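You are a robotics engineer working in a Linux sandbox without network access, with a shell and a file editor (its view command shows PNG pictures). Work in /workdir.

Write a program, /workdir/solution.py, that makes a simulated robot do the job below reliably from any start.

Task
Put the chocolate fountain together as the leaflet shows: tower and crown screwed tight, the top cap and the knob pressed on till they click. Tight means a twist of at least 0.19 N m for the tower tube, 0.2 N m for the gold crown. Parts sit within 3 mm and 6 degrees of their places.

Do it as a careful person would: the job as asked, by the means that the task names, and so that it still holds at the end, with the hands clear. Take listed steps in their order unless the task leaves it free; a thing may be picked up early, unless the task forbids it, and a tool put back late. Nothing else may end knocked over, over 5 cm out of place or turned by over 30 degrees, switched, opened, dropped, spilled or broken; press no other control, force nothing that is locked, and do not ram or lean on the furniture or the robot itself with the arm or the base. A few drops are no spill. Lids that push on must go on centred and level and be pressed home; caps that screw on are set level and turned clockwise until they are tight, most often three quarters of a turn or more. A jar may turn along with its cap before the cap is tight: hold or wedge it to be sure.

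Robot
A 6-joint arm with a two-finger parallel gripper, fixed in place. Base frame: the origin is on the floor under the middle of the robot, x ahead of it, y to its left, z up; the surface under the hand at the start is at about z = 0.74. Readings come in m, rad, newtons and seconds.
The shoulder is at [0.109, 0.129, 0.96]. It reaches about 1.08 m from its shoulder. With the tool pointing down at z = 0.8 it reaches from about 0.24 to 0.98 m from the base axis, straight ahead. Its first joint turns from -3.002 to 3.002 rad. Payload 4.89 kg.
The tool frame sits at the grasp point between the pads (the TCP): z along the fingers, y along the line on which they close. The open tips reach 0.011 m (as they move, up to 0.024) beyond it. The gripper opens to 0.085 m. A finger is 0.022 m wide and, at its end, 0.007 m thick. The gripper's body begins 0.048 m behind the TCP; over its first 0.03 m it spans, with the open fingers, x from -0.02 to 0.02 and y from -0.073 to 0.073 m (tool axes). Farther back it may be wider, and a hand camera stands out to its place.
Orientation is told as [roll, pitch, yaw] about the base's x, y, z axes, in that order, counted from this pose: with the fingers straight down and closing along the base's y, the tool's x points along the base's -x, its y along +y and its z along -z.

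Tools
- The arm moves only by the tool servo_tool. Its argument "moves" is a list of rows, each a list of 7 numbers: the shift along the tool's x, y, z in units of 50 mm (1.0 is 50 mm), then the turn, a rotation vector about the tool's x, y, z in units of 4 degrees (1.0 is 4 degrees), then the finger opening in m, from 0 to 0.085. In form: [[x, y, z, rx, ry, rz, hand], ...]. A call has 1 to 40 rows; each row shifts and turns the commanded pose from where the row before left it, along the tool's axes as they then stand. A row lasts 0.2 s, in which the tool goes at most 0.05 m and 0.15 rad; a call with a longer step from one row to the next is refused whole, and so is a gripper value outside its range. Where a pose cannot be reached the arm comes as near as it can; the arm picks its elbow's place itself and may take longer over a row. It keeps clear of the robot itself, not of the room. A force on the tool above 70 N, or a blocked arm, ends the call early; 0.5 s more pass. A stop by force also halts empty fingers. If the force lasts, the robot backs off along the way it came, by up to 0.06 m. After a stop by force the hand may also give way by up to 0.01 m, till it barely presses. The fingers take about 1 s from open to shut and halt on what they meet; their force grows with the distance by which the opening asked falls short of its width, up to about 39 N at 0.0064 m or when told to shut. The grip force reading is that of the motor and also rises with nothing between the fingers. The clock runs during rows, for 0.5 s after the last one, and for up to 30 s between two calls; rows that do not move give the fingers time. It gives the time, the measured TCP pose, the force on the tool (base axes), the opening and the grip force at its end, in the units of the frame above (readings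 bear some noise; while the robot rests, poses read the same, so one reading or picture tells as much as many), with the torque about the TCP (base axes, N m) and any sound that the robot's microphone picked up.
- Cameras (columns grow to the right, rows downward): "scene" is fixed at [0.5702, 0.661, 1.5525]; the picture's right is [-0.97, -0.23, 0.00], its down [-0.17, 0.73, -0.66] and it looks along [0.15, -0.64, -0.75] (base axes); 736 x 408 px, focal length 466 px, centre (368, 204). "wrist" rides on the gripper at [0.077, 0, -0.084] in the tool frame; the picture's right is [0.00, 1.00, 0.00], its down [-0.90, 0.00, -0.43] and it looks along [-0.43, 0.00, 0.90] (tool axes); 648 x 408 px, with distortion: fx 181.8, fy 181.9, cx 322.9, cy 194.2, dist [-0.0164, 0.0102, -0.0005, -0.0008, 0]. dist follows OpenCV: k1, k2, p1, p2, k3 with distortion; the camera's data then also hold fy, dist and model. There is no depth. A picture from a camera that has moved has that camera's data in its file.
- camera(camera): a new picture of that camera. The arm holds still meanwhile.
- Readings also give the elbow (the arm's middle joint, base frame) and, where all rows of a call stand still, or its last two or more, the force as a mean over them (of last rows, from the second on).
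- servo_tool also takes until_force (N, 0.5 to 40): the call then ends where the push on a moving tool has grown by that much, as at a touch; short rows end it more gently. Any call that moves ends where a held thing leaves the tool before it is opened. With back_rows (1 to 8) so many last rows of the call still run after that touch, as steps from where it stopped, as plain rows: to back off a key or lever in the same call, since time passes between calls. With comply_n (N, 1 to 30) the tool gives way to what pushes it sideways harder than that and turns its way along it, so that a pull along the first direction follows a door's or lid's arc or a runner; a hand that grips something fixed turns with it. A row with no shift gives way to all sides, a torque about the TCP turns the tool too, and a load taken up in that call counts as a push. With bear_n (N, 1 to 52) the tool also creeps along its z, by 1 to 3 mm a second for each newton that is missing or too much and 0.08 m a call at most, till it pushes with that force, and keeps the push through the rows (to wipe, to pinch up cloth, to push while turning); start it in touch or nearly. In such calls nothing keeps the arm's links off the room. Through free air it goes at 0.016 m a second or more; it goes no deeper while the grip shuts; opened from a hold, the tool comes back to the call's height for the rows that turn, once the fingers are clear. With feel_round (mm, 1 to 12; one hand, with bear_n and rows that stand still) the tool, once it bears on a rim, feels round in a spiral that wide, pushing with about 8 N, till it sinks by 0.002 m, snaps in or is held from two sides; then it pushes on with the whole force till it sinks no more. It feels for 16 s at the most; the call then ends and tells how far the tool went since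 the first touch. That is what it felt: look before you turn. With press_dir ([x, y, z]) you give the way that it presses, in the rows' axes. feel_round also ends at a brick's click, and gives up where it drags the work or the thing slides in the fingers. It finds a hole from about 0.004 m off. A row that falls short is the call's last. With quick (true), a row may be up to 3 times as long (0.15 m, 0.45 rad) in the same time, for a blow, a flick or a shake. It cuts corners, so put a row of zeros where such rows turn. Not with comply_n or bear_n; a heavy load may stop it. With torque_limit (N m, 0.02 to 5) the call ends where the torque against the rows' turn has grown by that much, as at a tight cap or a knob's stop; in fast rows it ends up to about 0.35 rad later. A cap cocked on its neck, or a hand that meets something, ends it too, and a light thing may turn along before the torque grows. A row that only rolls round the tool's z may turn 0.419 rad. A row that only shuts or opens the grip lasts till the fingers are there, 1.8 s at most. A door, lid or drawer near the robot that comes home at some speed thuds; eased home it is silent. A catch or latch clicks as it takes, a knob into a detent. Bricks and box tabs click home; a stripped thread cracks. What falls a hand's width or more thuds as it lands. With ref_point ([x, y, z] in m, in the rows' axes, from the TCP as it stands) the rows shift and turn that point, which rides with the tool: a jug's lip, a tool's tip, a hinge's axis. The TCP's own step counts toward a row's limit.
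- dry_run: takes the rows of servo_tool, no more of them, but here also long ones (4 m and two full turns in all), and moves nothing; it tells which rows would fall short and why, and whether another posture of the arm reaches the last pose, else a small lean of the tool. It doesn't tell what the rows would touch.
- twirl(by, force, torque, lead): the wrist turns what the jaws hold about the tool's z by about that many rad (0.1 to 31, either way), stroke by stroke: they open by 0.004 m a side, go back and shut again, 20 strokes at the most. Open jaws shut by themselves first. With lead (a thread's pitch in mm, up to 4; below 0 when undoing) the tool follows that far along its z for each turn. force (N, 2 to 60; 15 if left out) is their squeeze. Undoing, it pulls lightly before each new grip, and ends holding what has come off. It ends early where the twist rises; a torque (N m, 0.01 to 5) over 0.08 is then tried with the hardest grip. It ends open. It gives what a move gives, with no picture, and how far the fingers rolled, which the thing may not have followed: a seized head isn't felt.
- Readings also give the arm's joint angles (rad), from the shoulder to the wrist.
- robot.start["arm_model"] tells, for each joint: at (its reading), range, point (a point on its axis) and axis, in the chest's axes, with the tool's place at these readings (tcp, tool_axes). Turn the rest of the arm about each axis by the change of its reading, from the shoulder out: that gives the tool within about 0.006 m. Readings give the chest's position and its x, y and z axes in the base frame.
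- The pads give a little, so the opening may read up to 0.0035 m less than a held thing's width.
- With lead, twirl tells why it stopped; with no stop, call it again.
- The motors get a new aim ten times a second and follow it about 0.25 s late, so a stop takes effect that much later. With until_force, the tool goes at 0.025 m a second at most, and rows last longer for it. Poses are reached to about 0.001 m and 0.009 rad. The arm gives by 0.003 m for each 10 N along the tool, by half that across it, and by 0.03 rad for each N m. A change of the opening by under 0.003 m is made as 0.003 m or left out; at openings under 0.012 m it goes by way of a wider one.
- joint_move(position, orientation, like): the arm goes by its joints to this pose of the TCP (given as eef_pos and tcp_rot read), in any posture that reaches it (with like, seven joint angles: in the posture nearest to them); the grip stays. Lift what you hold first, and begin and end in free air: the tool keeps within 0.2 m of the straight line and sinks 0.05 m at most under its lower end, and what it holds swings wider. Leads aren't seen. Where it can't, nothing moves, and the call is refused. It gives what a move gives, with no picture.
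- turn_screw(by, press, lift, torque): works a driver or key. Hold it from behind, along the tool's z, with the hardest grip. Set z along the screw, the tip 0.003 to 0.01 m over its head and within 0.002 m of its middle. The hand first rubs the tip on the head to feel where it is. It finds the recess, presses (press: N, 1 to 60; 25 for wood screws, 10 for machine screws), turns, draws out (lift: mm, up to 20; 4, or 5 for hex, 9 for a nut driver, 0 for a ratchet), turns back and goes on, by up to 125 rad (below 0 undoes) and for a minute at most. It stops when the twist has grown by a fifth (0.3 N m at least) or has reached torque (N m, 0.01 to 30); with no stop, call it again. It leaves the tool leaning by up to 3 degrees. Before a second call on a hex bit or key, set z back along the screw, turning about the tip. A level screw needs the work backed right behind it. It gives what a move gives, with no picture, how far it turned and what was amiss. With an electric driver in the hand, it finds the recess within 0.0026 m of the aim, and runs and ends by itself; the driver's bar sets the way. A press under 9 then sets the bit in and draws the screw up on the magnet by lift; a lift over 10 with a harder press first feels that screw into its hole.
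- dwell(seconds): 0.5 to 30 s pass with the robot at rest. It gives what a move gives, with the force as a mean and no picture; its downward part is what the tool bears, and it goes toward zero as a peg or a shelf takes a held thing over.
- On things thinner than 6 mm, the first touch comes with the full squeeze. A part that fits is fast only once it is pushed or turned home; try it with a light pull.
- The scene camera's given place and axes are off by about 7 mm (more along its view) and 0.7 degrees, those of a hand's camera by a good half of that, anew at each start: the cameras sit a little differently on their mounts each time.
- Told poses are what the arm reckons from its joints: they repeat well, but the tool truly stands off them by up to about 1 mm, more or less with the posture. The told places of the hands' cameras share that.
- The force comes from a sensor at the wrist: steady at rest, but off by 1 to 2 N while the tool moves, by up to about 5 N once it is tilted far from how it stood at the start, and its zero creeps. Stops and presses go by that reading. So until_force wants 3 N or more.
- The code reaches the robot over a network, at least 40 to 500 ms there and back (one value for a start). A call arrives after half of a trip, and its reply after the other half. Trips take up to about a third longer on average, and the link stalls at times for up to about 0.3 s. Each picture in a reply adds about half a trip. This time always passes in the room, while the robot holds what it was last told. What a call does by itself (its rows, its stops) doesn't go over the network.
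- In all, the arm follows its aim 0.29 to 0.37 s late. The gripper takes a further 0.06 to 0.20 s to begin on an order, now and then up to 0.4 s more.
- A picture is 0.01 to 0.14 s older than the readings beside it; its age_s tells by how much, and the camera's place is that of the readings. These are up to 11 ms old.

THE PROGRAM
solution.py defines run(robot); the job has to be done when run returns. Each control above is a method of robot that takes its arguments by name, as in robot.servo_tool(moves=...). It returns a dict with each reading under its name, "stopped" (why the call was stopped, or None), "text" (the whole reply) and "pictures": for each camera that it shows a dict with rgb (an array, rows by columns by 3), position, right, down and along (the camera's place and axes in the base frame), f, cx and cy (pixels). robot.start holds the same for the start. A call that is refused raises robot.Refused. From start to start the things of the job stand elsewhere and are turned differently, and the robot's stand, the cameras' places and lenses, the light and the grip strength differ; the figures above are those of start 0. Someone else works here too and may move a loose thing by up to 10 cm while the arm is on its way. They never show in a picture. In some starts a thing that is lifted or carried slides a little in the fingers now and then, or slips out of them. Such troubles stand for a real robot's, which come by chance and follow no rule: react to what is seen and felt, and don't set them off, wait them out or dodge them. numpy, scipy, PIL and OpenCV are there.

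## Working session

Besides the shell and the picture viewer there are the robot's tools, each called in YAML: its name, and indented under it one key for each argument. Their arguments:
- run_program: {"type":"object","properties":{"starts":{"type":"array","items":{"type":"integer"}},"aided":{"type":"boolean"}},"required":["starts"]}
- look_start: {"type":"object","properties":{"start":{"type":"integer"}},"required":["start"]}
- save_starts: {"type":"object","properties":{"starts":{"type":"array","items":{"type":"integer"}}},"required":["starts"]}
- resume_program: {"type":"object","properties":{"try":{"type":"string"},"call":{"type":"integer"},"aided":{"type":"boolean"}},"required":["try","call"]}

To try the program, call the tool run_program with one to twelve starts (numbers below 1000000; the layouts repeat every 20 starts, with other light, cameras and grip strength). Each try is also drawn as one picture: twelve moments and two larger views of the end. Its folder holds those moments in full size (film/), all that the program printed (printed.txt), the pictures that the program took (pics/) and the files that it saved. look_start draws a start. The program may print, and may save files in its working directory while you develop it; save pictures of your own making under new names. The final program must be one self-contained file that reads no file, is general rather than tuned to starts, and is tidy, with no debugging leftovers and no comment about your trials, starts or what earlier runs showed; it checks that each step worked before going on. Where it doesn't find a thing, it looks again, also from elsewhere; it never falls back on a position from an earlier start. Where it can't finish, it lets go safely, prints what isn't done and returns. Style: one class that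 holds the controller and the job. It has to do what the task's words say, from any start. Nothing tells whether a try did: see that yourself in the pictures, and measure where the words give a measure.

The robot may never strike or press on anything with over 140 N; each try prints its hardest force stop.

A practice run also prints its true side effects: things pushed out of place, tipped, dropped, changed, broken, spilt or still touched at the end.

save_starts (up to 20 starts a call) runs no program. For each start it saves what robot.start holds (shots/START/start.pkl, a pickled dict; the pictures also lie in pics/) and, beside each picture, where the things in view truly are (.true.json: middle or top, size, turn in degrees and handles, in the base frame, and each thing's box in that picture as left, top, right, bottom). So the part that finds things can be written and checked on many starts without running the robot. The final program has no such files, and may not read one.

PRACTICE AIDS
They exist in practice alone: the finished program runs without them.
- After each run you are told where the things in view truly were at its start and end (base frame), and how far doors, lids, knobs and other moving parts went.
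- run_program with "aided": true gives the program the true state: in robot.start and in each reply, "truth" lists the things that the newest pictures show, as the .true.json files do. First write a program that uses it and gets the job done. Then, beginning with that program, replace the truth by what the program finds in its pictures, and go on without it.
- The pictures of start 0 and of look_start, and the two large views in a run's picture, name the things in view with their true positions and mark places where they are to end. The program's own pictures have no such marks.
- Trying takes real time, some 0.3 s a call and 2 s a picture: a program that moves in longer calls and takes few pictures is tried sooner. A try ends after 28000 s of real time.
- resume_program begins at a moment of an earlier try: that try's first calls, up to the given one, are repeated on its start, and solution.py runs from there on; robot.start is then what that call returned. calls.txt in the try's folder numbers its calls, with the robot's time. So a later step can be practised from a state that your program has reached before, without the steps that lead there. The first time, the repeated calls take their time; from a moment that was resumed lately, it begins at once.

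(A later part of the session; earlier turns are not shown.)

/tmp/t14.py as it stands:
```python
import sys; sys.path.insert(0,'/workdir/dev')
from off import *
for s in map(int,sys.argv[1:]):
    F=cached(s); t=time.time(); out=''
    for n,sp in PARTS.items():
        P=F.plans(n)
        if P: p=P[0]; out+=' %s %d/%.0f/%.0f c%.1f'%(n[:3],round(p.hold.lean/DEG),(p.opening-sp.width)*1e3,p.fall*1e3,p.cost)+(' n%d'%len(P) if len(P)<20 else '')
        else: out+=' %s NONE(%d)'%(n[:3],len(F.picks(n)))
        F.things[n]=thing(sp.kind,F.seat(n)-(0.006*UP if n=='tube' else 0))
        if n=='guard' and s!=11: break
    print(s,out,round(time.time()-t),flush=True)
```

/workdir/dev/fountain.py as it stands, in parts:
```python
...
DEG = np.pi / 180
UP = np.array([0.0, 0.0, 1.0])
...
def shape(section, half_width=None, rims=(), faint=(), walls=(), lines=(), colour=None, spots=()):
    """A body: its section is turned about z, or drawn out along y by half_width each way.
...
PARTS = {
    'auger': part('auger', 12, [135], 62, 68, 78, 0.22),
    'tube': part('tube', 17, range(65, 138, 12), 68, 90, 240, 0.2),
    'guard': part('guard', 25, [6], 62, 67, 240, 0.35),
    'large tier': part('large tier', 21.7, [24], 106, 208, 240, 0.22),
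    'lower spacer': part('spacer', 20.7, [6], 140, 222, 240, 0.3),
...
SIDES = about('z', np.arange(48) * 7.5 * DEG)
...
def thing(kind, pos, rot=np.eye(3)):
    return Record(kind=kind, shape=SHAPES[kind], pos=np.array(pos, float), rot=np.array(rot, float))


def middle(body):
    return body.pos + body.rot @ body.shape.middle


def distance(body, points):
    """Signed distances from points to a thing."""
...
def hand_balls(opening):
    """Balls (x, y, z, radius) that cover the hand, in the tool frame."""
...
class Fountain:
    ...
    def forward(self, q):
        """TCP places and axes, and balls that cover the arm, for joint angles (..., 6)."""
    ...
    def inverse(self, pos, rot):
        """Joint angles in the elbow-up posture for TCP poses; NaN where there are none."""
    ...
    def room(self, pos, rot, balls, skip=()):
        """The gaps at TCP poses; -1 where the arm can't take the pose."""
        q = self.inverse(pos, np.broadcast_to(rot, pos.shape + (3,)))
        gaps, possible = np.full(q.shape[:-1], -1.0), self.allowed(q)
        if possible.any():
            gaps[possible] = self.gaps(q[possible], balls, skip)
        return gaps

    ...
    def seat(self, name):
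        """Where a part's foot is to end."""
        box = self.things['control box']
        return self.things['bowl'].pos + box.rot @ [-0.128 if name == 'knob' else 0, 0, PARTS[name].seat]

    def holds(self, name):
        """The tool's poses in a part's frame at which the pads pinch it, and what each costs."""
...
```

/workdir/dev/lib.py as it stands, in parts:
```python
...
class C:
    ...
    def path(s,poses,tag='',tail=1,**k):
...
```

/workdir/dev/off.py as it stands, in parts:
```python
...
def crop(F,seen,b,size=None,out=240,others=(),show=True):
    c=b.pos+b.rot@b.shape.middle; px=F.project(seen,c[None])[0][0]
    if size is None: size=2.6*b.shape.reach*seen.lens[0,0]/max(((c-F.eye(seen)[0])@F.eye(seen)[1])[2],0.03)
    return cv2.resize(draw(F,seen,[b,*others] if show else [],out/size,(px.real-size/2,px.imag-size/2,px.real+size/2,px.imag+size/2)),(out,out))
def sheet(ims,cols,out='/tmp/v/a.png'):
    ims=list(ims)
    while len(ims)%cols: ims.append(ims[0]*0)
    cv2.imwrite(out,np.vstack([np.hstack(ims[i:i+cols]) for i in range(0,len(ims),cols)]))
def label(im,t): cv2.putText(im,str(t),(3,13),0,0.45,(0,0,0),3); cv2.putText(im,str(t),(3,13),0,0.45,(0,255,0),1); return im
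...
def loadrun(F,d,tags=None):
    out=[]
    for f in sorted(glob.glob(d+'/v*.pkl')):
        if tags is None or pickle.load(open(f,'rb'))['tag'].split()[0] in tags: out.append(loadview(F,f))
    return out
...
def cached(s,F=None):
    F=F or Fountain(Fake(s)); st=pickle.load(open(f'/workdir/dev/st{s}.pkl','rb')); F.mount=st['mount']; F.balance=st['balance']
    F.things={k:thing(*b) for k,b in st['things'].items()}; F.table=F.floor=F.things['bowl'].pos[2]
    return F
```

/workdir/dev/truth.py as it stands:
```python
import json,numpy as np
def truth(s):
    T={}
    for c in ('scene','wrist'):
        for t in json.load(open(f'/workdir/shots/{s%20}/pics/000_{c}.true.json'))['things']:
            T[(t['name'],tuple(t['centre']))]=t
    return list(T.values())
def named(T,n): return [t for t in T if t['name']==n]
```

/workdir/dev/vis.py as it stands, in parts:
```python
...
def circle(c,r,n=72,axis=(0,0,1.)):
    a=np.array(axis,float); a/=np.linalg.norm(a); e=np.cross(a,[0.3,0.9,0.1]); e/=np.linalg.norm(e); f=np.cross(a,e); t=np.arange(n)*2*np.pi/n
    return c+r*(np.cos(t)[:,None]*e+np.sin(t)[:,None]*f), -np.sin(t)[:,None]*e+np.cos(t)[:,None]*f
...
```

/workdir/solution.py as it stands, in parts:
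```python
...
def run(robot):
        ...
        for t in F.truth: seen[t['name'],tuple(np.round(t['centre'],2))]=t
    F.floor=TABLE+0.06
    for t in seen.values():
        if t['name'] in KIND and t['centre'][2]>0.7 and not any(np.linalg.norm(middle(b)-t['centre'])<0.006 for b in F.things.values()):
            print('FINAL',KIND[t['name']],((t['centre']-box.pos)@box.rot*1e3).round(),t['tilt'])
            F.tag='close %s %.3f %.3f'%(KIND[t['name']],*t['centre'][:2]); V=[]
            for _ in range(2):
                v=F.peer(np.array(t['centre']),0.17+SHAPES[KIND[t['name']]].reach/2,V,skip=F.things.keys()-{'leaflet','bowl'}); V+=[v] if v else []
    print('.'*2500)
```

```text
truly, at the start (base frame, m): fountain base middle [0.433, -0.57, 0.789], turned -136.0 degrees; auger middle [0.6, -0.512, 0.837], turned -140.0 degrees; pierced guard ring middle [0.554, -0.457, 0.761], turned -140.0 degrees; large fountain tier middle [0.681, -0.429, 0.765], turned -140.0 degrees; black spacer middle [0.522, -0.395, 0.759], turned -140.0 degrees; middle fountain tier middle [0.208, -0.823, 0.764], turned 134.0 degrees; black spacer middle [0.206, -0.694, 0.759], turned 19.0 degrees; small fountain tier middle [0.614, -0.249, 0.762], turned 50.0 degrees; tower tube middle [0.422, -0.759, 0.764], turned -82.0 degrees; gold crown middle [0.328, -0.701, 0.761], turned -135.0 degrees; white top cap middle [0.354, -0.8, 0.761], turned -47.0 degrees; red knob middle [0.26, -0.894, 0.749], turned 129.0 degrees; blue peg board middle [0.293, -0.754, 0.752], turned -135.0 degrees
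truly, at the end (base frame, m): fountain base middle [0.433, -0.57, 0.789], turned -136.0 degrees; auger middle [0.454, -0.591, 0.891], turned -136.0 degrees; large fountain tier middle [0.454, -0.591, 0.863], turned -163.0 degrees; black spacer middle [0.402, -0.441, 0.751], turned 162.0 degrees; middle fountain tier middle [0.131, -0.699, 0.764], turned -171.0 degrees; black spacer middle [0.13, -0.718, 0.751], turned 48.0 degrees; small fountain tier middle [0.612, -0.309, 0.765], turned 45.0 degrees; tower tube middle [0.454, -0.591, 0.888], turned -121.0 degrees; gold crown middle [0.321, -0.646, 0.761], turned -160.0 degrees; white top cap middle [0.318, -0.529, 0.754], turned -145.0 degrees; red knob middle [0.325, -0.557, 0.753], turned -148.0 degrees; blue peg board middle [0.292, -0.754, 0.752], turned -135.0 degrees
......................................................................................................................................................................................................................................................................................................................................................................................................................................................................................................................................................................................................................................................................................................................................................................................................................................................................................................................................................................................................................................................................................................................................................................................................................................................................................................................................................................................................................................................................................................................................................................................................................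.............................................................................................................................................................................................................................................................................................................................................................................................................................................................................................................................................................................................................................................................................................................................................................................................................................................................................................................................................................................

start 18: the program ran to its end; ended at 342 s after 247 calls; force stops 0; side effects: fo auger on the floor; fo middle was dropped, not set down; fo crown was dropped, not set down; fo large was dropped, not set down; picture: runs/024_start18/film.png
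truly, at the start (base frame, m): fountain base middle [0.401, -0.535, 0.789], turned -134.0 degrees; auger middle [0.595, -0.476, 0.837], turned -137.0 degrees; pierced guard ring middle [0.546, -0.423, 0.761], turned -137.0 degrees; large fountain tier middle [0.671, -0.388, 0.765], turned -137.0 degrees; black spacer middle [0.511, -0.323, 0.759], turned -121.0 degrees; middle fountain tier middle [0.247, -0.831, 0.764], turned 46.0 degrees; black spacer middle [0.245, -0.618, 0.759], turned -135.0 degrees; small fountain tier middle [0.6, -0.282, 0.765], turned 137.0 degrees; tower tube middle [0.426, -0.749, 0.76], turned -15.0 degrees; gold crown middle [0.293, -0.666, 0.761], turned -135.0 degrees; white top cap middle [0.166, -0.755, 0.761], turned 136.0 degrees; red knob middle [0.127, -0.703, 0.757], turned 154.0 degrees; blue peg board middle [0.258, -0.718, 0.752], turned -135.0 degrees
truly, at the end (base frame, m): fountain base middle [0.401, -0.535, 0.789], turned -134.0 degrees; pierced guard ring middle [0.535, -0.42, 0.761], turned -135.0 degrees; large fountain tier middle [0.621, -0.466, 0.771], turned 27.0 degrees; black spacer middle [0.458, -0.53, 0.813], turned -135.0 degrees; middle fountain tier middle [0.292, -0.778, 0.765], turned 54.0 degrees; black spacer middle [0.26, -0.607, 0.759], turned -134.0 degrees; small fountain tier middle [0.588, -0.297, 0.765], turned 138.0 degrees; tower tube middle [0.407, -0.819, 0.76], turned 134.0 degrees; gold crown middle [0.414, -0.539, 0.824], turned -128.0 degrees; white top cap middle [0.414, -0.594, 0.816], turned -130.0 degrees; red knob middle [0.333, -0.557, 0.754], turned -91.0 degrees; blue peg board middle [0.257, -0.718, 0.752], turned -135.0 degrees; blue tier board middle [0.609, -0.381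, 0.751], turned -137.0 degrees; fountain leaflet middle [0.635, -0.756, 0.873], turned -133.0 degrees
.........................................................................................................................................................................................................................................................................................................................................................................................................................................................................................................................................................................................................................................................................................................................................................................................................................................................................................................................................................................................................................................................................................................................................................................................................................................................................................................................................................................................................................................................................................................................................................................................................................................................................................................................................................................................................................................................................................................................................................................................................................................................................................................................................................................................................................................................................................................................................................................................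..........................................................................................................................................................................................................
```

```bash
cd /workdir && sed -i "s/print('.'\*2500)/pass/" solution.py; for s in 0 1 3 5 6 10 12 13 14 16 17 18; do echo == $s; grep -E "^DROP|UNFIN" runs/024_start$s/printed.txt | sed 's/\.0//g; s/DROP //' | cut -c1-130; done
```

```text
== 0
auger 8/10 [  0.   1. 181.] -> [([-4, 1, 161], 7)]
tube 11/18 [ 95. -42. 272.] -> [([101, 32, 19], 92)]
guard 4/8 [  2.  15. 253.] -> [([116, 145, 16], 10)]
large tier 2/11 [ 55. 194. 166.] -> [([57, 275, 24], 0)]
lower spacer 3/10 [-27.  53. 245.] -> [([-48, 109, 10], 0), ([-114, -131, 16], 18)]
middle tier 0/10 [  60. -239.  135.] -> [([53, -328, 23], 7)]
upper spacer 0/10 [ -80. -104.  148.] -> [([-48, 109, 10], 0), ([-1635, 463, -730], 180)]
small tier 0/10 [-46. 222. 126.] -> [([-83, 290, 24], 0)]
crown 1/8 [ -11. -102.  177.] -> [([-30, -160, 20], 0)]
cap 8/10 [ -0.   1. 277.] -> [([-24, 29, 76], 13)]
knob 8/13 [-132.  -18.  114.] -> [([-121, -99, 8], 0)]
== 1
large tier 6/14 [ 57. 122. 270.] -> [([93, 196, 26], 1)]
lower spacer 6/13 [-50.  34. 369.] -> [([-6, 293, 19], 0), ([-39, -21, 75], 4)]
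middle tier 12/16 [ -2. -16. 283.] -> [([-14, -67, 115], 11)]
upper spacer 10/11 [ -1.   1. 266.] -> [([-40, 21, 74], 176), ([-32, -31, 74], 3)]
small tier 0/13 [-46. 276. 124.] -> [([-100, 352, 22], 7)]
crown 1/10 [ -46. -130.  208.] -> [([-29, -171, 71], 0)]
knob 12/15 [-129.   -0.   69.] -> [([-200, -116, 13], 87)]
== 3
auger 7/9 [ -1.  -0. 180.] -> [([-2, 3, 162], 7)]
tube 0/7 [  39. -107.  237.] -> [([60, -153, 94], 0)]
guard 1/8 [-21. 101. 174.] -> [([-50, 160, 21], 0)]
large tier 2/10 [ 22. 175. 186.] -> [([9, 268, 25], 0)]
lower spacer 1/8 [ 64. 102. 181.] -> [([114, 184, 11], 0), ([119, -149, 17], 18)]
middle tier 7/9 [  1.   0. 271.] -> [([-20, -2, 99], 24)]
small tier 8/10 [ -0.   1. 272.] -> [([5, 43, 103], 44)]
crown 4/7 [ -1.  -1. 267.] -> [([18, -52, 90], 72)]
cap 0/9 [ -37. -158.  134.] -> [([-67, -216, 21], 0)]
knob 2/22 [ -23. -330.  241.] -> [([7, -363, 9], 0)]
== 5
lower spacer 8/12 [ -8.   2. 285.] -> [([-124, 128, 14], 168), ([-120, -136, 15], 17)]
middle tier 12/16 [  5. -18. 284.] -> [([89, -246, 24], 0)]
upper spacer 0/13 [ -90. -113.  158.] -> [([-124, 128, 14], 168), ([-116, -103, 10], 0)]
small tier 9/12 [  1.   1. 271.] -> [([-347, -416, -724], 0)]
crown 4/10 [-24. -29. 288.] -> [([-27, -97, 12], 0)]
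cap 6/13 [-21. -65. 273.] -> [([-19, -275, 21], 120)]
knob 7/12 [-132.  -12.  120.] -> [([-127, -59, 8], 0)]
== 6
auger 4/9 [  3.  53. 208.] -> [([6, -22, 95], 77)]
tube 9/18 [-50. -79. 239.] -> [([-75, -148, 24], 90)]
guard 4/8 [  0.  13. 253.] -> [([9, 121, 20], 163)]
large tier 3/10 [ 31. 136. 210.] -> [([38, 234, 25], 0)]
lower spacer 7/8 [  1.  -0. 265.] -> [([51, 18, 83], 90), ([104, -143, 16], 14)]
middle tier 3/10 [  30. -128.  199.] -> [([33, -218, 33], 9)]
upper spacer 5/8 [  1.   1. 265.] -> [([7, 43, 73], 0)]
small tier 3/9 [ -4.  79. 206.] -> [([-33, 113, 23], 9)]
knob 4/11 [-122. -141.  127.] -> [([-143, -231, 9], 0)]
== 10
large tier 11/15 [ -9.   2. 289.] -> [([73, 402, 16], 180)]
lower spacer 9/10 [  0.  -0. 265.] -> [([-7, 51, 81], 90), ([-54, -168, 18], 0)]
middle tier 4/16 [  -3. -230.  331.] -> [([27, -255, 24], 0)]
upper spacer 2/10 [-48. -92. 223.] -> [([-7, 51, 81], 90), ([-82, -148, 18], 0)]
small tier 8/11 [ -0.   0. 270.] -> [([-42, 44, 99], 151)]
crown 9/11 [ -0.   1. 266.] -> [([-16, -506, -717], 81)]
cap 5/11 [-19. -26. 286.] -> [([-56, -103, 13], 120)]
knob 1/13 [-110. -286.  199.] -> [([-52, -448, 12], 89)]
== 12
auger 6/10 [  2.  18. 190.] -> [([-79, 99, 12], 90)]
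tube 2/8 [ 42. -60. 273.] -> [([137, -33, 20], 92)]
guard 7/8 [ -0.   1. 268.] -> [([-24, 41, 88], 90)]
large tier 11/12 [ -0.  -0. 269.] -> [([-0, 4, 102], 22)]
lower spacer 0/11 [ -47. -266.  114.] -> [([-73, 206, 19], 0), ([-40, -390, 11], 180)]
middle tier 1/9 [  64. -155.  168.] -> [([75, -237, 33], 9)]
upper spacer 1/8 [-17. 104. 162.] -> [([-48, 172, 19], 0), ([-40, -390, 11], 180)]
small tier 1/10 [-38. 215. 164.] -> [([-78, 295, 25], 0)]
crown 4/8 [ 16. -11. 258.] -> [([188, -130, 22], 28)]
cap 3/9 [  5. -78. 212.] -> [([0, -140, 21], 0)]
knob 10/22 [   1. -193.  299.] -> [([-748, -182, -724], 134)]
== 13
large tier 11/13 [ -0.   0. 272.] -> [([-97, 66, 48], 120)]
lower spacer 8/10 [  1.   0. 265.] -> [([-3, 9, 236], 34), ([-121, -150, 16], 20)]
middle tier 13/17 [  6. -19. 284.] -> [([66, -117, 22], 163)]
upper spacer 11/13 [  0.   1. 265.] -> [([-3, 6, 236], 29), ([-27, 37, 73], 4)]
small tier 0/13 [-113.  246.  122.] -> [([-179, 302, 22], 8)]
crown 8/11 [  1.  -0. 268.] -> [([-39, -22, 87], 51)]
cap 10/11 [ -1.  -0. 277.] -> [([726, 585, -728], 0)]
knob 3/13 [-111. -210.  168.] -> [([-356, -1723, -732], 180)]
== 14
lower spacer 2/15 [-120. -109.  166.] -> [([-148, 223, 16], 14), ([-218, -125, 11], 180)]
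middle tier 14/17 [  0.   0. 270.] -> [([-51, -253, 25], 180)]
upper spacer 7/11 [-11.   5. 286.] -> [([-76, 148, 15], 13), ([-218, -125, 11], 180)]
small tier 4/13 [-13. 149. 224.] -> [([-27, 231, 25], 0)]
crown 0/10 [ -75. -142.  177.] -> [([-91, -156, 21], 0)]
cap 7/11 [ -5. -18. 280.] -> [([-65, -72, 13], 0)]
knob 3/10 [-115. -102.  117.] -> [([-119, -266, 21], 87)]
== 16
large tier 7/13 [ -1.  65. 299.] -> [([26, 168, 25], 180)]
lower spacer 6/12 [-31. -36. 290.] -> [([149, 134, 16], 16), ([12, -100, 11], 0)]
middle tier 14/17 [  1.   0. 272.] -> [([33, -59, 98], 124)]
upper spacer 6/15 [ 14. 164. 414.] -> [([42, 163, 39], 2), ([12, -100, 11], 0)]
small tier 9/13 [ -8.   5. 292.] -> [([-56, 22, 112], 10)]
crown 0/10 [ -14. -160.  177.] -> [([1, -174, 21], 0)]
cap 5/11 [-16. -27. 294.] -> [([-32, -29, 75], 0)]
knob 5/15 [ -98. -167.  280.] -> [([-345, -101, -731], 0)]
== 17
lower spacer 7/10 [  0.   1. 266.] -> [([-144, 67, 12], 0), ([-100, -250, 20], 0)]
middle tier 14/17 [ -0.  -1. 272.] -> [([-162, -326, 25], 8)]
upper spacer 1/12 [ -82. -219.  161.] -> [([-144, 67, 12], 0)]
small tier 2/13 [-50. 217. 170.] -> [([-93, 310, 26], 0)]
crown 4/10 [-21. -31. 282.] -> [([-54, -134, 22], 0)]
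cap 6/11 [ 13. -61. 286.] -> [([-140, -55, 15], 120)]
knob 16/22 [-119.  -31.  145.] -> [([-115, -69, 14], 87)]
== 18
auger 8/9 [  0.  -0. 181.] -> [([-0, -0, 151], 0)]
tube 5/15 [149. -96. 225.] -> [([174, -198, 20], 92)]
guard 1/8 [  2. 107. 174.] -> [([-11, 178, 21], 0)]
large tier 7/10 [ -1.  -0. 270.] -> [([77, 204, 31], 160)]
lower spacer 7/9 [  0.   0. 266.] -> [([3, 41, 73], 0), ([-82, -169, 19], 0)]
middle tier 3/11 [  57. -163.  211.] -> [([64, -249, 25], 0)]
upper spacer 2/8 [-26. -74. 200.] -> [([3, 41, 73], 0), ([-79, -151, 19], 0)]
small tier 0/10 [-22. 235. 125.] -> [([-65, 300, 25], 0)]
crown 7/8 [ -0.   0. 266.] -> [([-17, 7, 84], 28)]
cap 9/10 [  1.  -0. 277.] -> [([21, -33, 76], 120)]
knob 7/11 [-132.    4.   90.] -> [([-63, -64, 14], 97)]
```

```bash
cd /workdir && (python3 /tmp/t14.py 0 1 2 3 4 5 6 7 8 9 > /tmp/o1 & python3 /tmp/t14.py 10 11 12 13 14 15 16 17 18 19 > /tmp/o2; wait; cat /tmp/o1 /tmp/o2); python3 - <<'E'
import sys; sys.path.insert(0,'/workdir/dev')
from off import *
def topview(F,size=420,c=None,span=1.5):
    im=np.full((size,size,3),255,'u1'); c=np.array([0.55,-0.1]) if c is None else c
    px=lambda P:np.c_[size/2-(P[:,1]-c[1])*size/span,size/2-(P[:,0]-c[0])*size/span].round().astype('i4')
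    for n,b in sorted(F.things.items(),key=lambda t:middle(t[1])[2]):
        P=b.pos+b.shape.skin@b.rot.T; h=cv2.convexHull(px(P))
        cv2.fillConvexPoly(im,h,{'leaflet':(200,200,200),'bowl':(120,120,120),'tube':(0,0,255),'auger':(255,0,255)}.get(n,(255,200,150) if 'board' in n else (0,150,0)))
    cv2.circle(im,tuple(map(int,px(np.array([[0.06,0]]))[0])),int(0.08*size/span),(0,0,0),1)
    return im
ims=[]
for s in range(20):
    F=cached(s); ims.append(label(topview(F,300,F.things['bowl'].pos[:2]*0.75,1.35),s))
sheet(ims,5)
E
```

```text
0  aug 0/26/0 c0.3 tub -75/26/0 c2.1 gua -45/26/0 c1.6 4
1  aug 0/26/0 c0.3 tub 0/26/0 c0.3 gua -45/26/0 c1.9 6
2  aug 0/26/0 c0.2 tub -90/26/29 c7.8 gua -45/26/0 c1.6 4
3  aug 0/26/0 c0.2 tub -7/26/0 c0.4 gua -45/26/0 c1.6 9
4  aug 0/26/0 c0.3 tub 52/26/0 c1.7 gua -45/26/0 c1.8 4
5  aug 0/26/0 c0.4 tub 7/26/0 c0.4 gua -45/26/0 c1.9 7
6  aug 0/26/0 c0.3 tub -75/26/0 c1.4 gua -45/26/0 c1.6 6
7  aug 0/26/0 c0.3 tub NONE(0) gua -45/26/0 c1.9 6
8  aug 0/26/0 c0.3 tub 52/16/0 c2.6 gua -45/26/0 c1.6 6
9  aug 0/26/0 c0.3 tub 68/26/0 c1.6 gua -45/26/0 c1.8 7
10  aug 0/26/0 c0.4 tub -7/26/0 c0.4 gua -45/26/0 c1.7 7
11  aug 0/26/0 c0.3 tub -60/16/0 c3.2 gua -15/26/103 c4.3 lar -30/26/0 c0.9 low 30/26/0 c1.0 mid -7/26/0 c0.8 upp -7/26/0 c0.6 sma NONE(0) cro 7/26/0 c0.5 cap -7/26/0 c0.5 kno NONE(426) 12
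12  aug 0/26/0 c0.3 tub -7/26/0 c0.3 gua -45/26/0 c1.6 7
13  aug 0/26/0 c0.2 tub 15/26/0 c0.3 gua -45/26/0 c1.9 7
14  aug 0/26/0 c0.3 tub 52/26/0 c1.1 gua -45/26/0 c1.5 7
15  aug 0/26/0 c0.3 tub -82/26/0 c3.1 gua -45/26/0 c2.1 2
16  aug 0/26/0 c0.3 tub -60/26/0 c1.8 gua -45/26/0 c1.7 4
17  aug 0/26/0 c0.2 tub 68/26/0 c2.0 gua -45/26/0 c1.8 6
18  aug 0/26/0 c0.3 tub -82/26/0 c1.9 gua -45/26/0 c1.8 5
19  aug 0/26/0 c0.3 tub 75/26/0 c3.5 gua -45/26/0 c1.6 4
```

View /tmp/v/a.png

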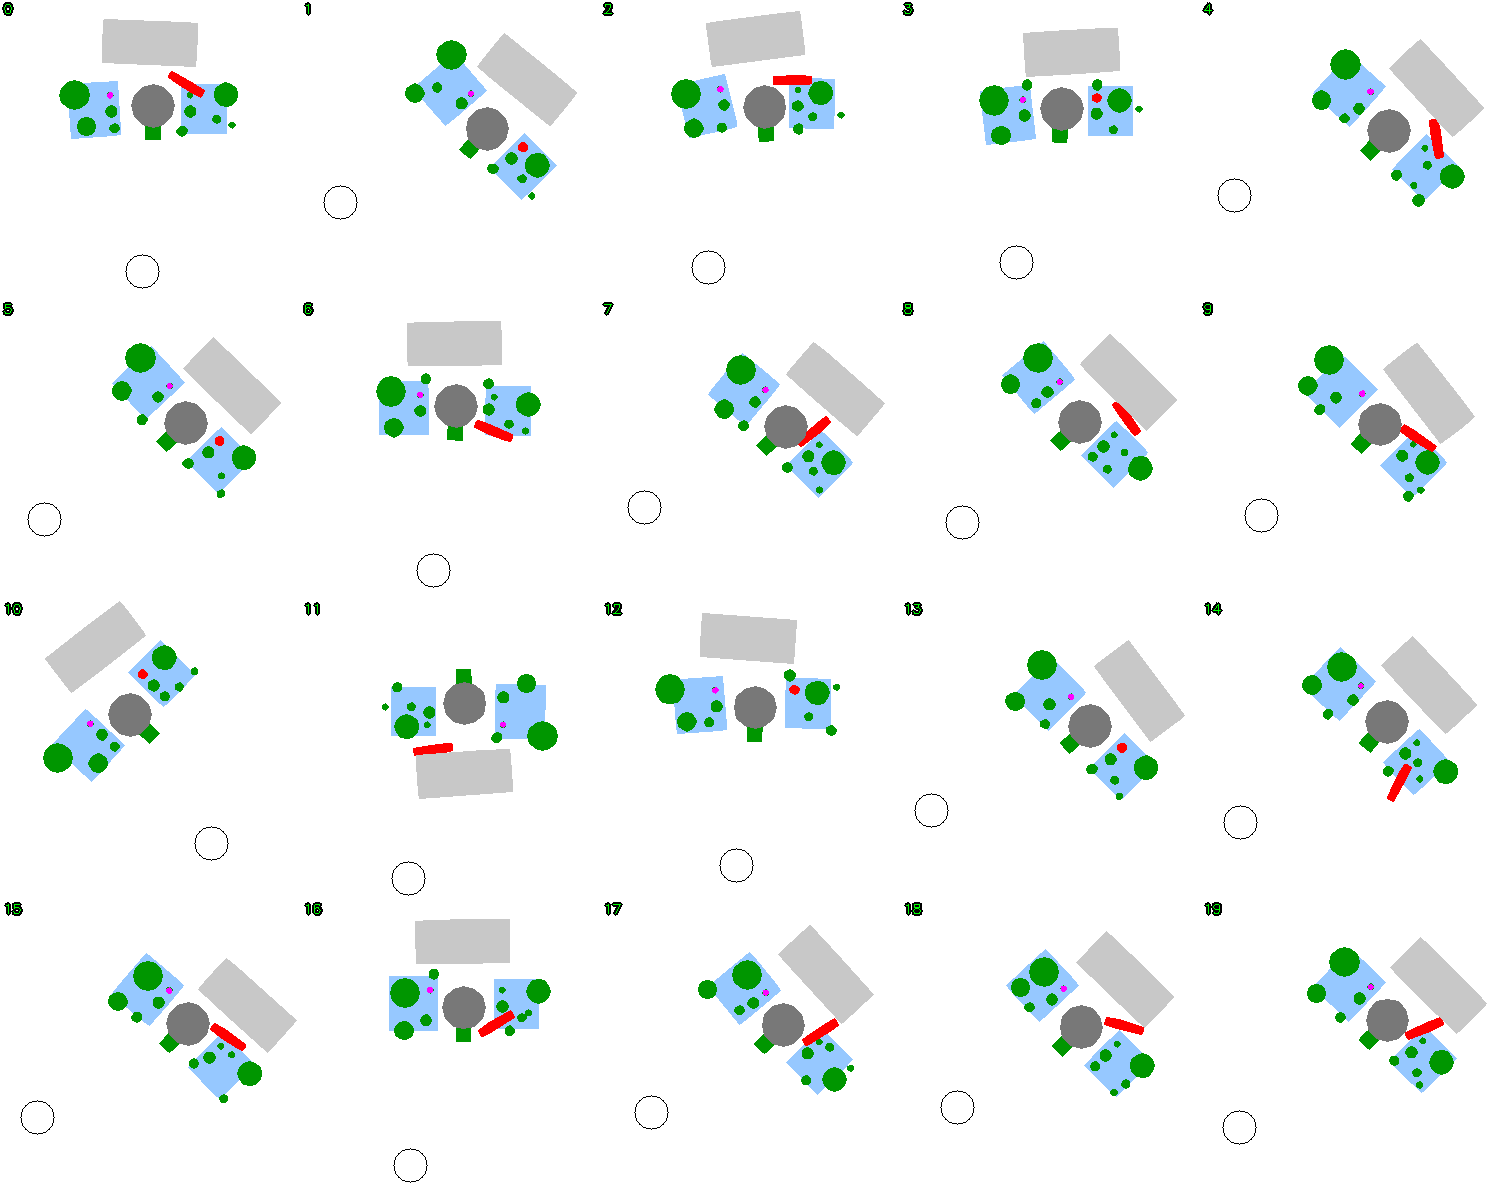

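```bash
cd /workdir && cat > /tmp/t23.py <<'E'
import sys; sys.path.insert(0,'/workdir/dev')
from off import *
F=cached(11)
print({n:middle(b).round(3).tolist() for n,b in F.things.items() if n in('small tier','leaflet','bowl','large tier')},F.seat('knob'))
def detail(pos,rot,w,skip):
    q=F.inverse(pos,rot); arm=F.forward(q); balls=hand_balls(w)
    C=np.vstack([arm.pos+balls[:,:3]@arm.rot.T,arm.centres]); R=np.append(balls[:,3],arm.radii)
    o={n:(distance(b,C)-R) for n,b in F.things.items() if n not in skip}
    return q.round(2),{n:(round(d.min()*1e3),int(d.argmin()-len(balls))) for n,d in o.items() if d.min()<0.02}
for name in ('small tier','knob'):
    if name=='knob':
        for n in list(PARTS)[:-1]: F.things[n]=thing(PARTS[n].kind,F.seat(n)-(0.006*UP if n in('tube','crown') else 0))
    b=F.things[name] if name!='knob' else thing('knob',F.seat('knob'))
    for h in F.holds(name):
        pos=b.pos+b.rot@SIDES@h.pos; rot=b.rot@SIDES@h.rot
        g=F.room(pos,rot,hand_balls(PARTS[name].width+0.009),[name]); k=g.argmax()
        if g[k]>-0.03: print(name,round(h.lean/DEG),round(g[k]*1e3,1),k,*detail(pos[k],rot[k],PARTS[name].width+0.009,[name]))
print(F.forward(np.zeros(6)).radii)
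E
python3 /tmp/t23.py
```

```text
{'bowl': [0.846, -0.253, 0.789], 'leaflet': [0.528, -0.253, 0.874], 'large tier': [0.699, -0.605, 0.762], 'small tier': [0.939, -0.532, 0.763]} [ 0.97411526 -0.24979737  0.77301864]
small tier -75 -29.7 2 [-0.9   1.64  0.23  2.59  0.56 -0.72] {'leaflet': (-30, 0), 'tier board': (-20, -1), 'large tier': (9, 22)}
small tier 75 -29.7 26 [-0.9   1.64  0.23  2.59  0.56  2.42] {'leaflet': (-30, 0), 'tier board': (17, 22), 'large tier': (9, 22)}
knob -60 -18.4 42 [-0.3   1.25  1.05  3.28  1.99  0.26] {'bowl': (-18, -11), 'control box': (7, -129), 'leaflet': (-11, 7), 'peg board': (12, 22), 'tube peg': (4, 22), 'large tier': (-14, -11), 'middle tier': (11, -6), 'guard': (1, -35), 'auger': (14, -34), 'tube': (8, -34)}
knob -52 -13.0 40 [-0.26  1.25  0.9   2.89  2.17  0.55] {'bowl': (-13, -12), 'control box': (7, -129), 'leaflet': (0, 6), 'large tier': (-8, -33), 'middle tier': (-4, 18), 'lower spacer': (14, 18), 'auger': (17, 18), 'tube': (17, 18)}
knob -45 -10.8 40 [-0.28  1.21  0.89  2.71  2.09  0.6 ] {'bowl': (-11, -49), 'control box': (7, -129), 'leaflet': (4, 7), 'large tier': (-11, -34), 'middle tier': (-5, 18), 'small tier': (2, 18), 'lower spacer': (15, 18), 'upper spacer': (13, 18), 'auger': (14, 18), 'tube': (16, 18)}
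knob -38 -10.7 40 [-0.3   1.19  0.84  2.54  2.    0.64] {'bowl': (-10, -46), 'control box': (7, -129), 'leaflet': (7, 7), 'crown': (13, 18), 'large tier': (-11, -35), 'middle tier': (9, 18), 'small tier': (-7, 18), 'upper spacer': (12, 18), 'auger': (13, 18), 'tube': (14, 18)}
knob -30 -10.4 40 [-0.32  1.19  0.76  2.35  1.91  0.66] {'bowl': (-10, -46), 'control box': (7, -129), 'leaflet': (8, 7), 'cap': (5, 17), 'crown': (-4, 17), 'large tier': (-9, -36), 'middle tier': (10, -40), 'small tier': (-5, 17), 'upper spacer': (8, 17), 'auger': (9, 17), 'tube': (3, 17)}
knob -22 -9.1 42 [-0.37  1.17  0.75  2.28  1.73  0.39] {'bowl': (-9, -48), 'control box': (7, -129), 'leaflet': (11, 7), 'cap': (-1, 19), 'crown': (-9, 19), 'large tier': (-3, -37), 'middle tier': (9, -34), 'small tier': (4, 19), 'upper spacer': (18, 19), 'auger': (10, 19), 'tube': (4, 19)}
knob -15 -17.1 46 [-0.42  1.2   0.63  2.09  1.53 -0.15] {'bowl': (-2, -18), 'control box': (7, -129), 'leaflet': (7, 7), 'cap': (-15, 20), 'crown': (-17, 20), 'large tier': (-11, -1), 'middle tier': (-8, -1), 'small tier': (6, 20), 'lower spacer': (-5, -1), 'upper spacer': (17, 20), 'auger': (4, -1), 'tube': (-1, -1)}
knob -7 -24.0 1 [-0.43  1.36  0.24  1.72  1.5  -0.55] {'bowl': (6, -90), 'control box': (7, -129), 'leaflet': (-23, 21), 'cap': (-24, 20), 'crown': (-5, 20), 'large tier': (-9, -1), 'middle tier': (-16, -1), 'small tier': (12, -2), 'lower spacer': (-11, -1), 'upper spacer': (11, -1), 'auger': (-2, -1), 'tube': (-8, -1)}
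knob 7 -24.0 25 [-0.43  1.36  0.24  1.72  1.5   2.59] {'bowl': (6, -29), 'control box': (7, -135), 'leaflet': (-23, 21), 'cap': (-24, 20), 'crown': (-5, 20), 'middle tier': (4, -10), 'small tier': (12, 20), 'upper spacer': (18, 20), 'auger': (8, 20), 'tube': (11, 20)}
knob 15 -16.0 23 [-0.43  1.2   0.63  2.08  1.49  2.85] {'bowl': (-1, -102), 'control box': (7, -135), 'leaflet': (6, 7), 'cap': (-15, 24), 'crown': (-16, 20), 'large tier': (9, -81), 'middle tier': (-8, -82), 'small tier': (7, 20), 'upper spacer': (18, 20), 'auger': (8, 20), 'tube': (3, 20)}
knob 22 -9.1 18 [-0.37  1.17  0.75  2.28  1.73 -2.75] {'bowl': (-9, -118), 'control box': (7, -135), 'leaflet': (11, 7), 'cap': (-1, 19), 'crown': (-9, 19), 'large tier': (-3, -115), 'middle tier': (9, -107), 'small tier': (4, 19), 'upper spacer': (18, 19), 'auger': (10, 19), 'tube': (4, 19)}
knob 30 -10.3 19 [-0.37  1.12  0.92  2.55  1.71 -2.89] {'bowl': (-10, -103), 'control box': (7, -135), 'leaflet': (15, 7), 'cap': (14, 26), 'crown': (10, -3), 'large tier': (-8, -114), 'middle tier': (-1, -6), 'small tier': (1, -5), 'upper spacer': (17, 19), 'auger': (15, 19), 'tube': (16, 19)}
knob 38 -10.7 16 [-0.3   1.19  0.84  2.54  2.   -2.5 ] {'bowl': (-10, -122), 'control box': (7, -135), 'leaflet': (7, 7), 'crown': (13, 18), 'large tier': (-11, -113), 'middle tier': (9, 18), 'small tier': (-7, 18), 'upper spacer': (12, 18), 'auger': (13, 18), 'tube': (14, 18)}
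knob 45 -10.8 16 [-0.28  1.21  0.89  2.71  2.09 -2.54] {'bowl': (-11, -119), 'control box': (7, -135), 'leaflet': (4, 7), 'large tier': (-11, -107), 'middle tier': (-5, 18), 'small tier': (2, 18), 'lower spacer': (15, 18), 'upper spacer': (13, 18), 'auger': (14, 18), 'tube': (16, 18)}
knob 52 -13.0 16 [-0.26  1.25  0.9   2.89  2.17 -2.59] {'bowl': (-13, -86), 'control box': (7, -135), 'leaflet': (0, 6), 'large tier': (-8, -106), 'middle tier': (-4, 18), 'lower spacer': (14, 18), 'auger': (17, 18), 'tube': (17, 18)}
knob 60 -18.4 18 [-0.3   1.25  1.05  3.28  1.99 -2.88] {'bowl': (-18, -84), 'control box': (7, -135), 'leaflet': (-11, 7), 'peg board': (12, 22), 'tube peg': (4, 22), 'large tier': (-14, -84), 'middle tier': (11, -6), 'guard': (1, -113), 'auger': (14, -107), 'tube': (8, -107)}
[0.062 0.062 0.062 0.062 0.062 0.062 0.062 0.062 0.047 0.047 0.047 0.047
 0.047 0.047 0.047 0.047 0.047 0.047 0.048 0.048 0.048 0.065 0.048 0.048
 0.048 0.048 0.048]
```

```bash
cd /workdir && cat > /tmp/t24.py <<'E'
import sys; sys.path.insert(0,'/workdir/dev')
from off import *
ims=[]
for s in (10,13,14,16):
    F=cached(s); V=loadrun(F,'/workdir/runs/020_start%d'%s,('box',))
    for v in V:
        b=thing('knob',F.seat('knob')); 
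        ims.append(label(crop(F,v,b,size=120,out=360,others=[F.things['control box']],show=False),s))
sheet(ims,4)
E
python3 /tmp/t24.py
```

```text
(no output)
```

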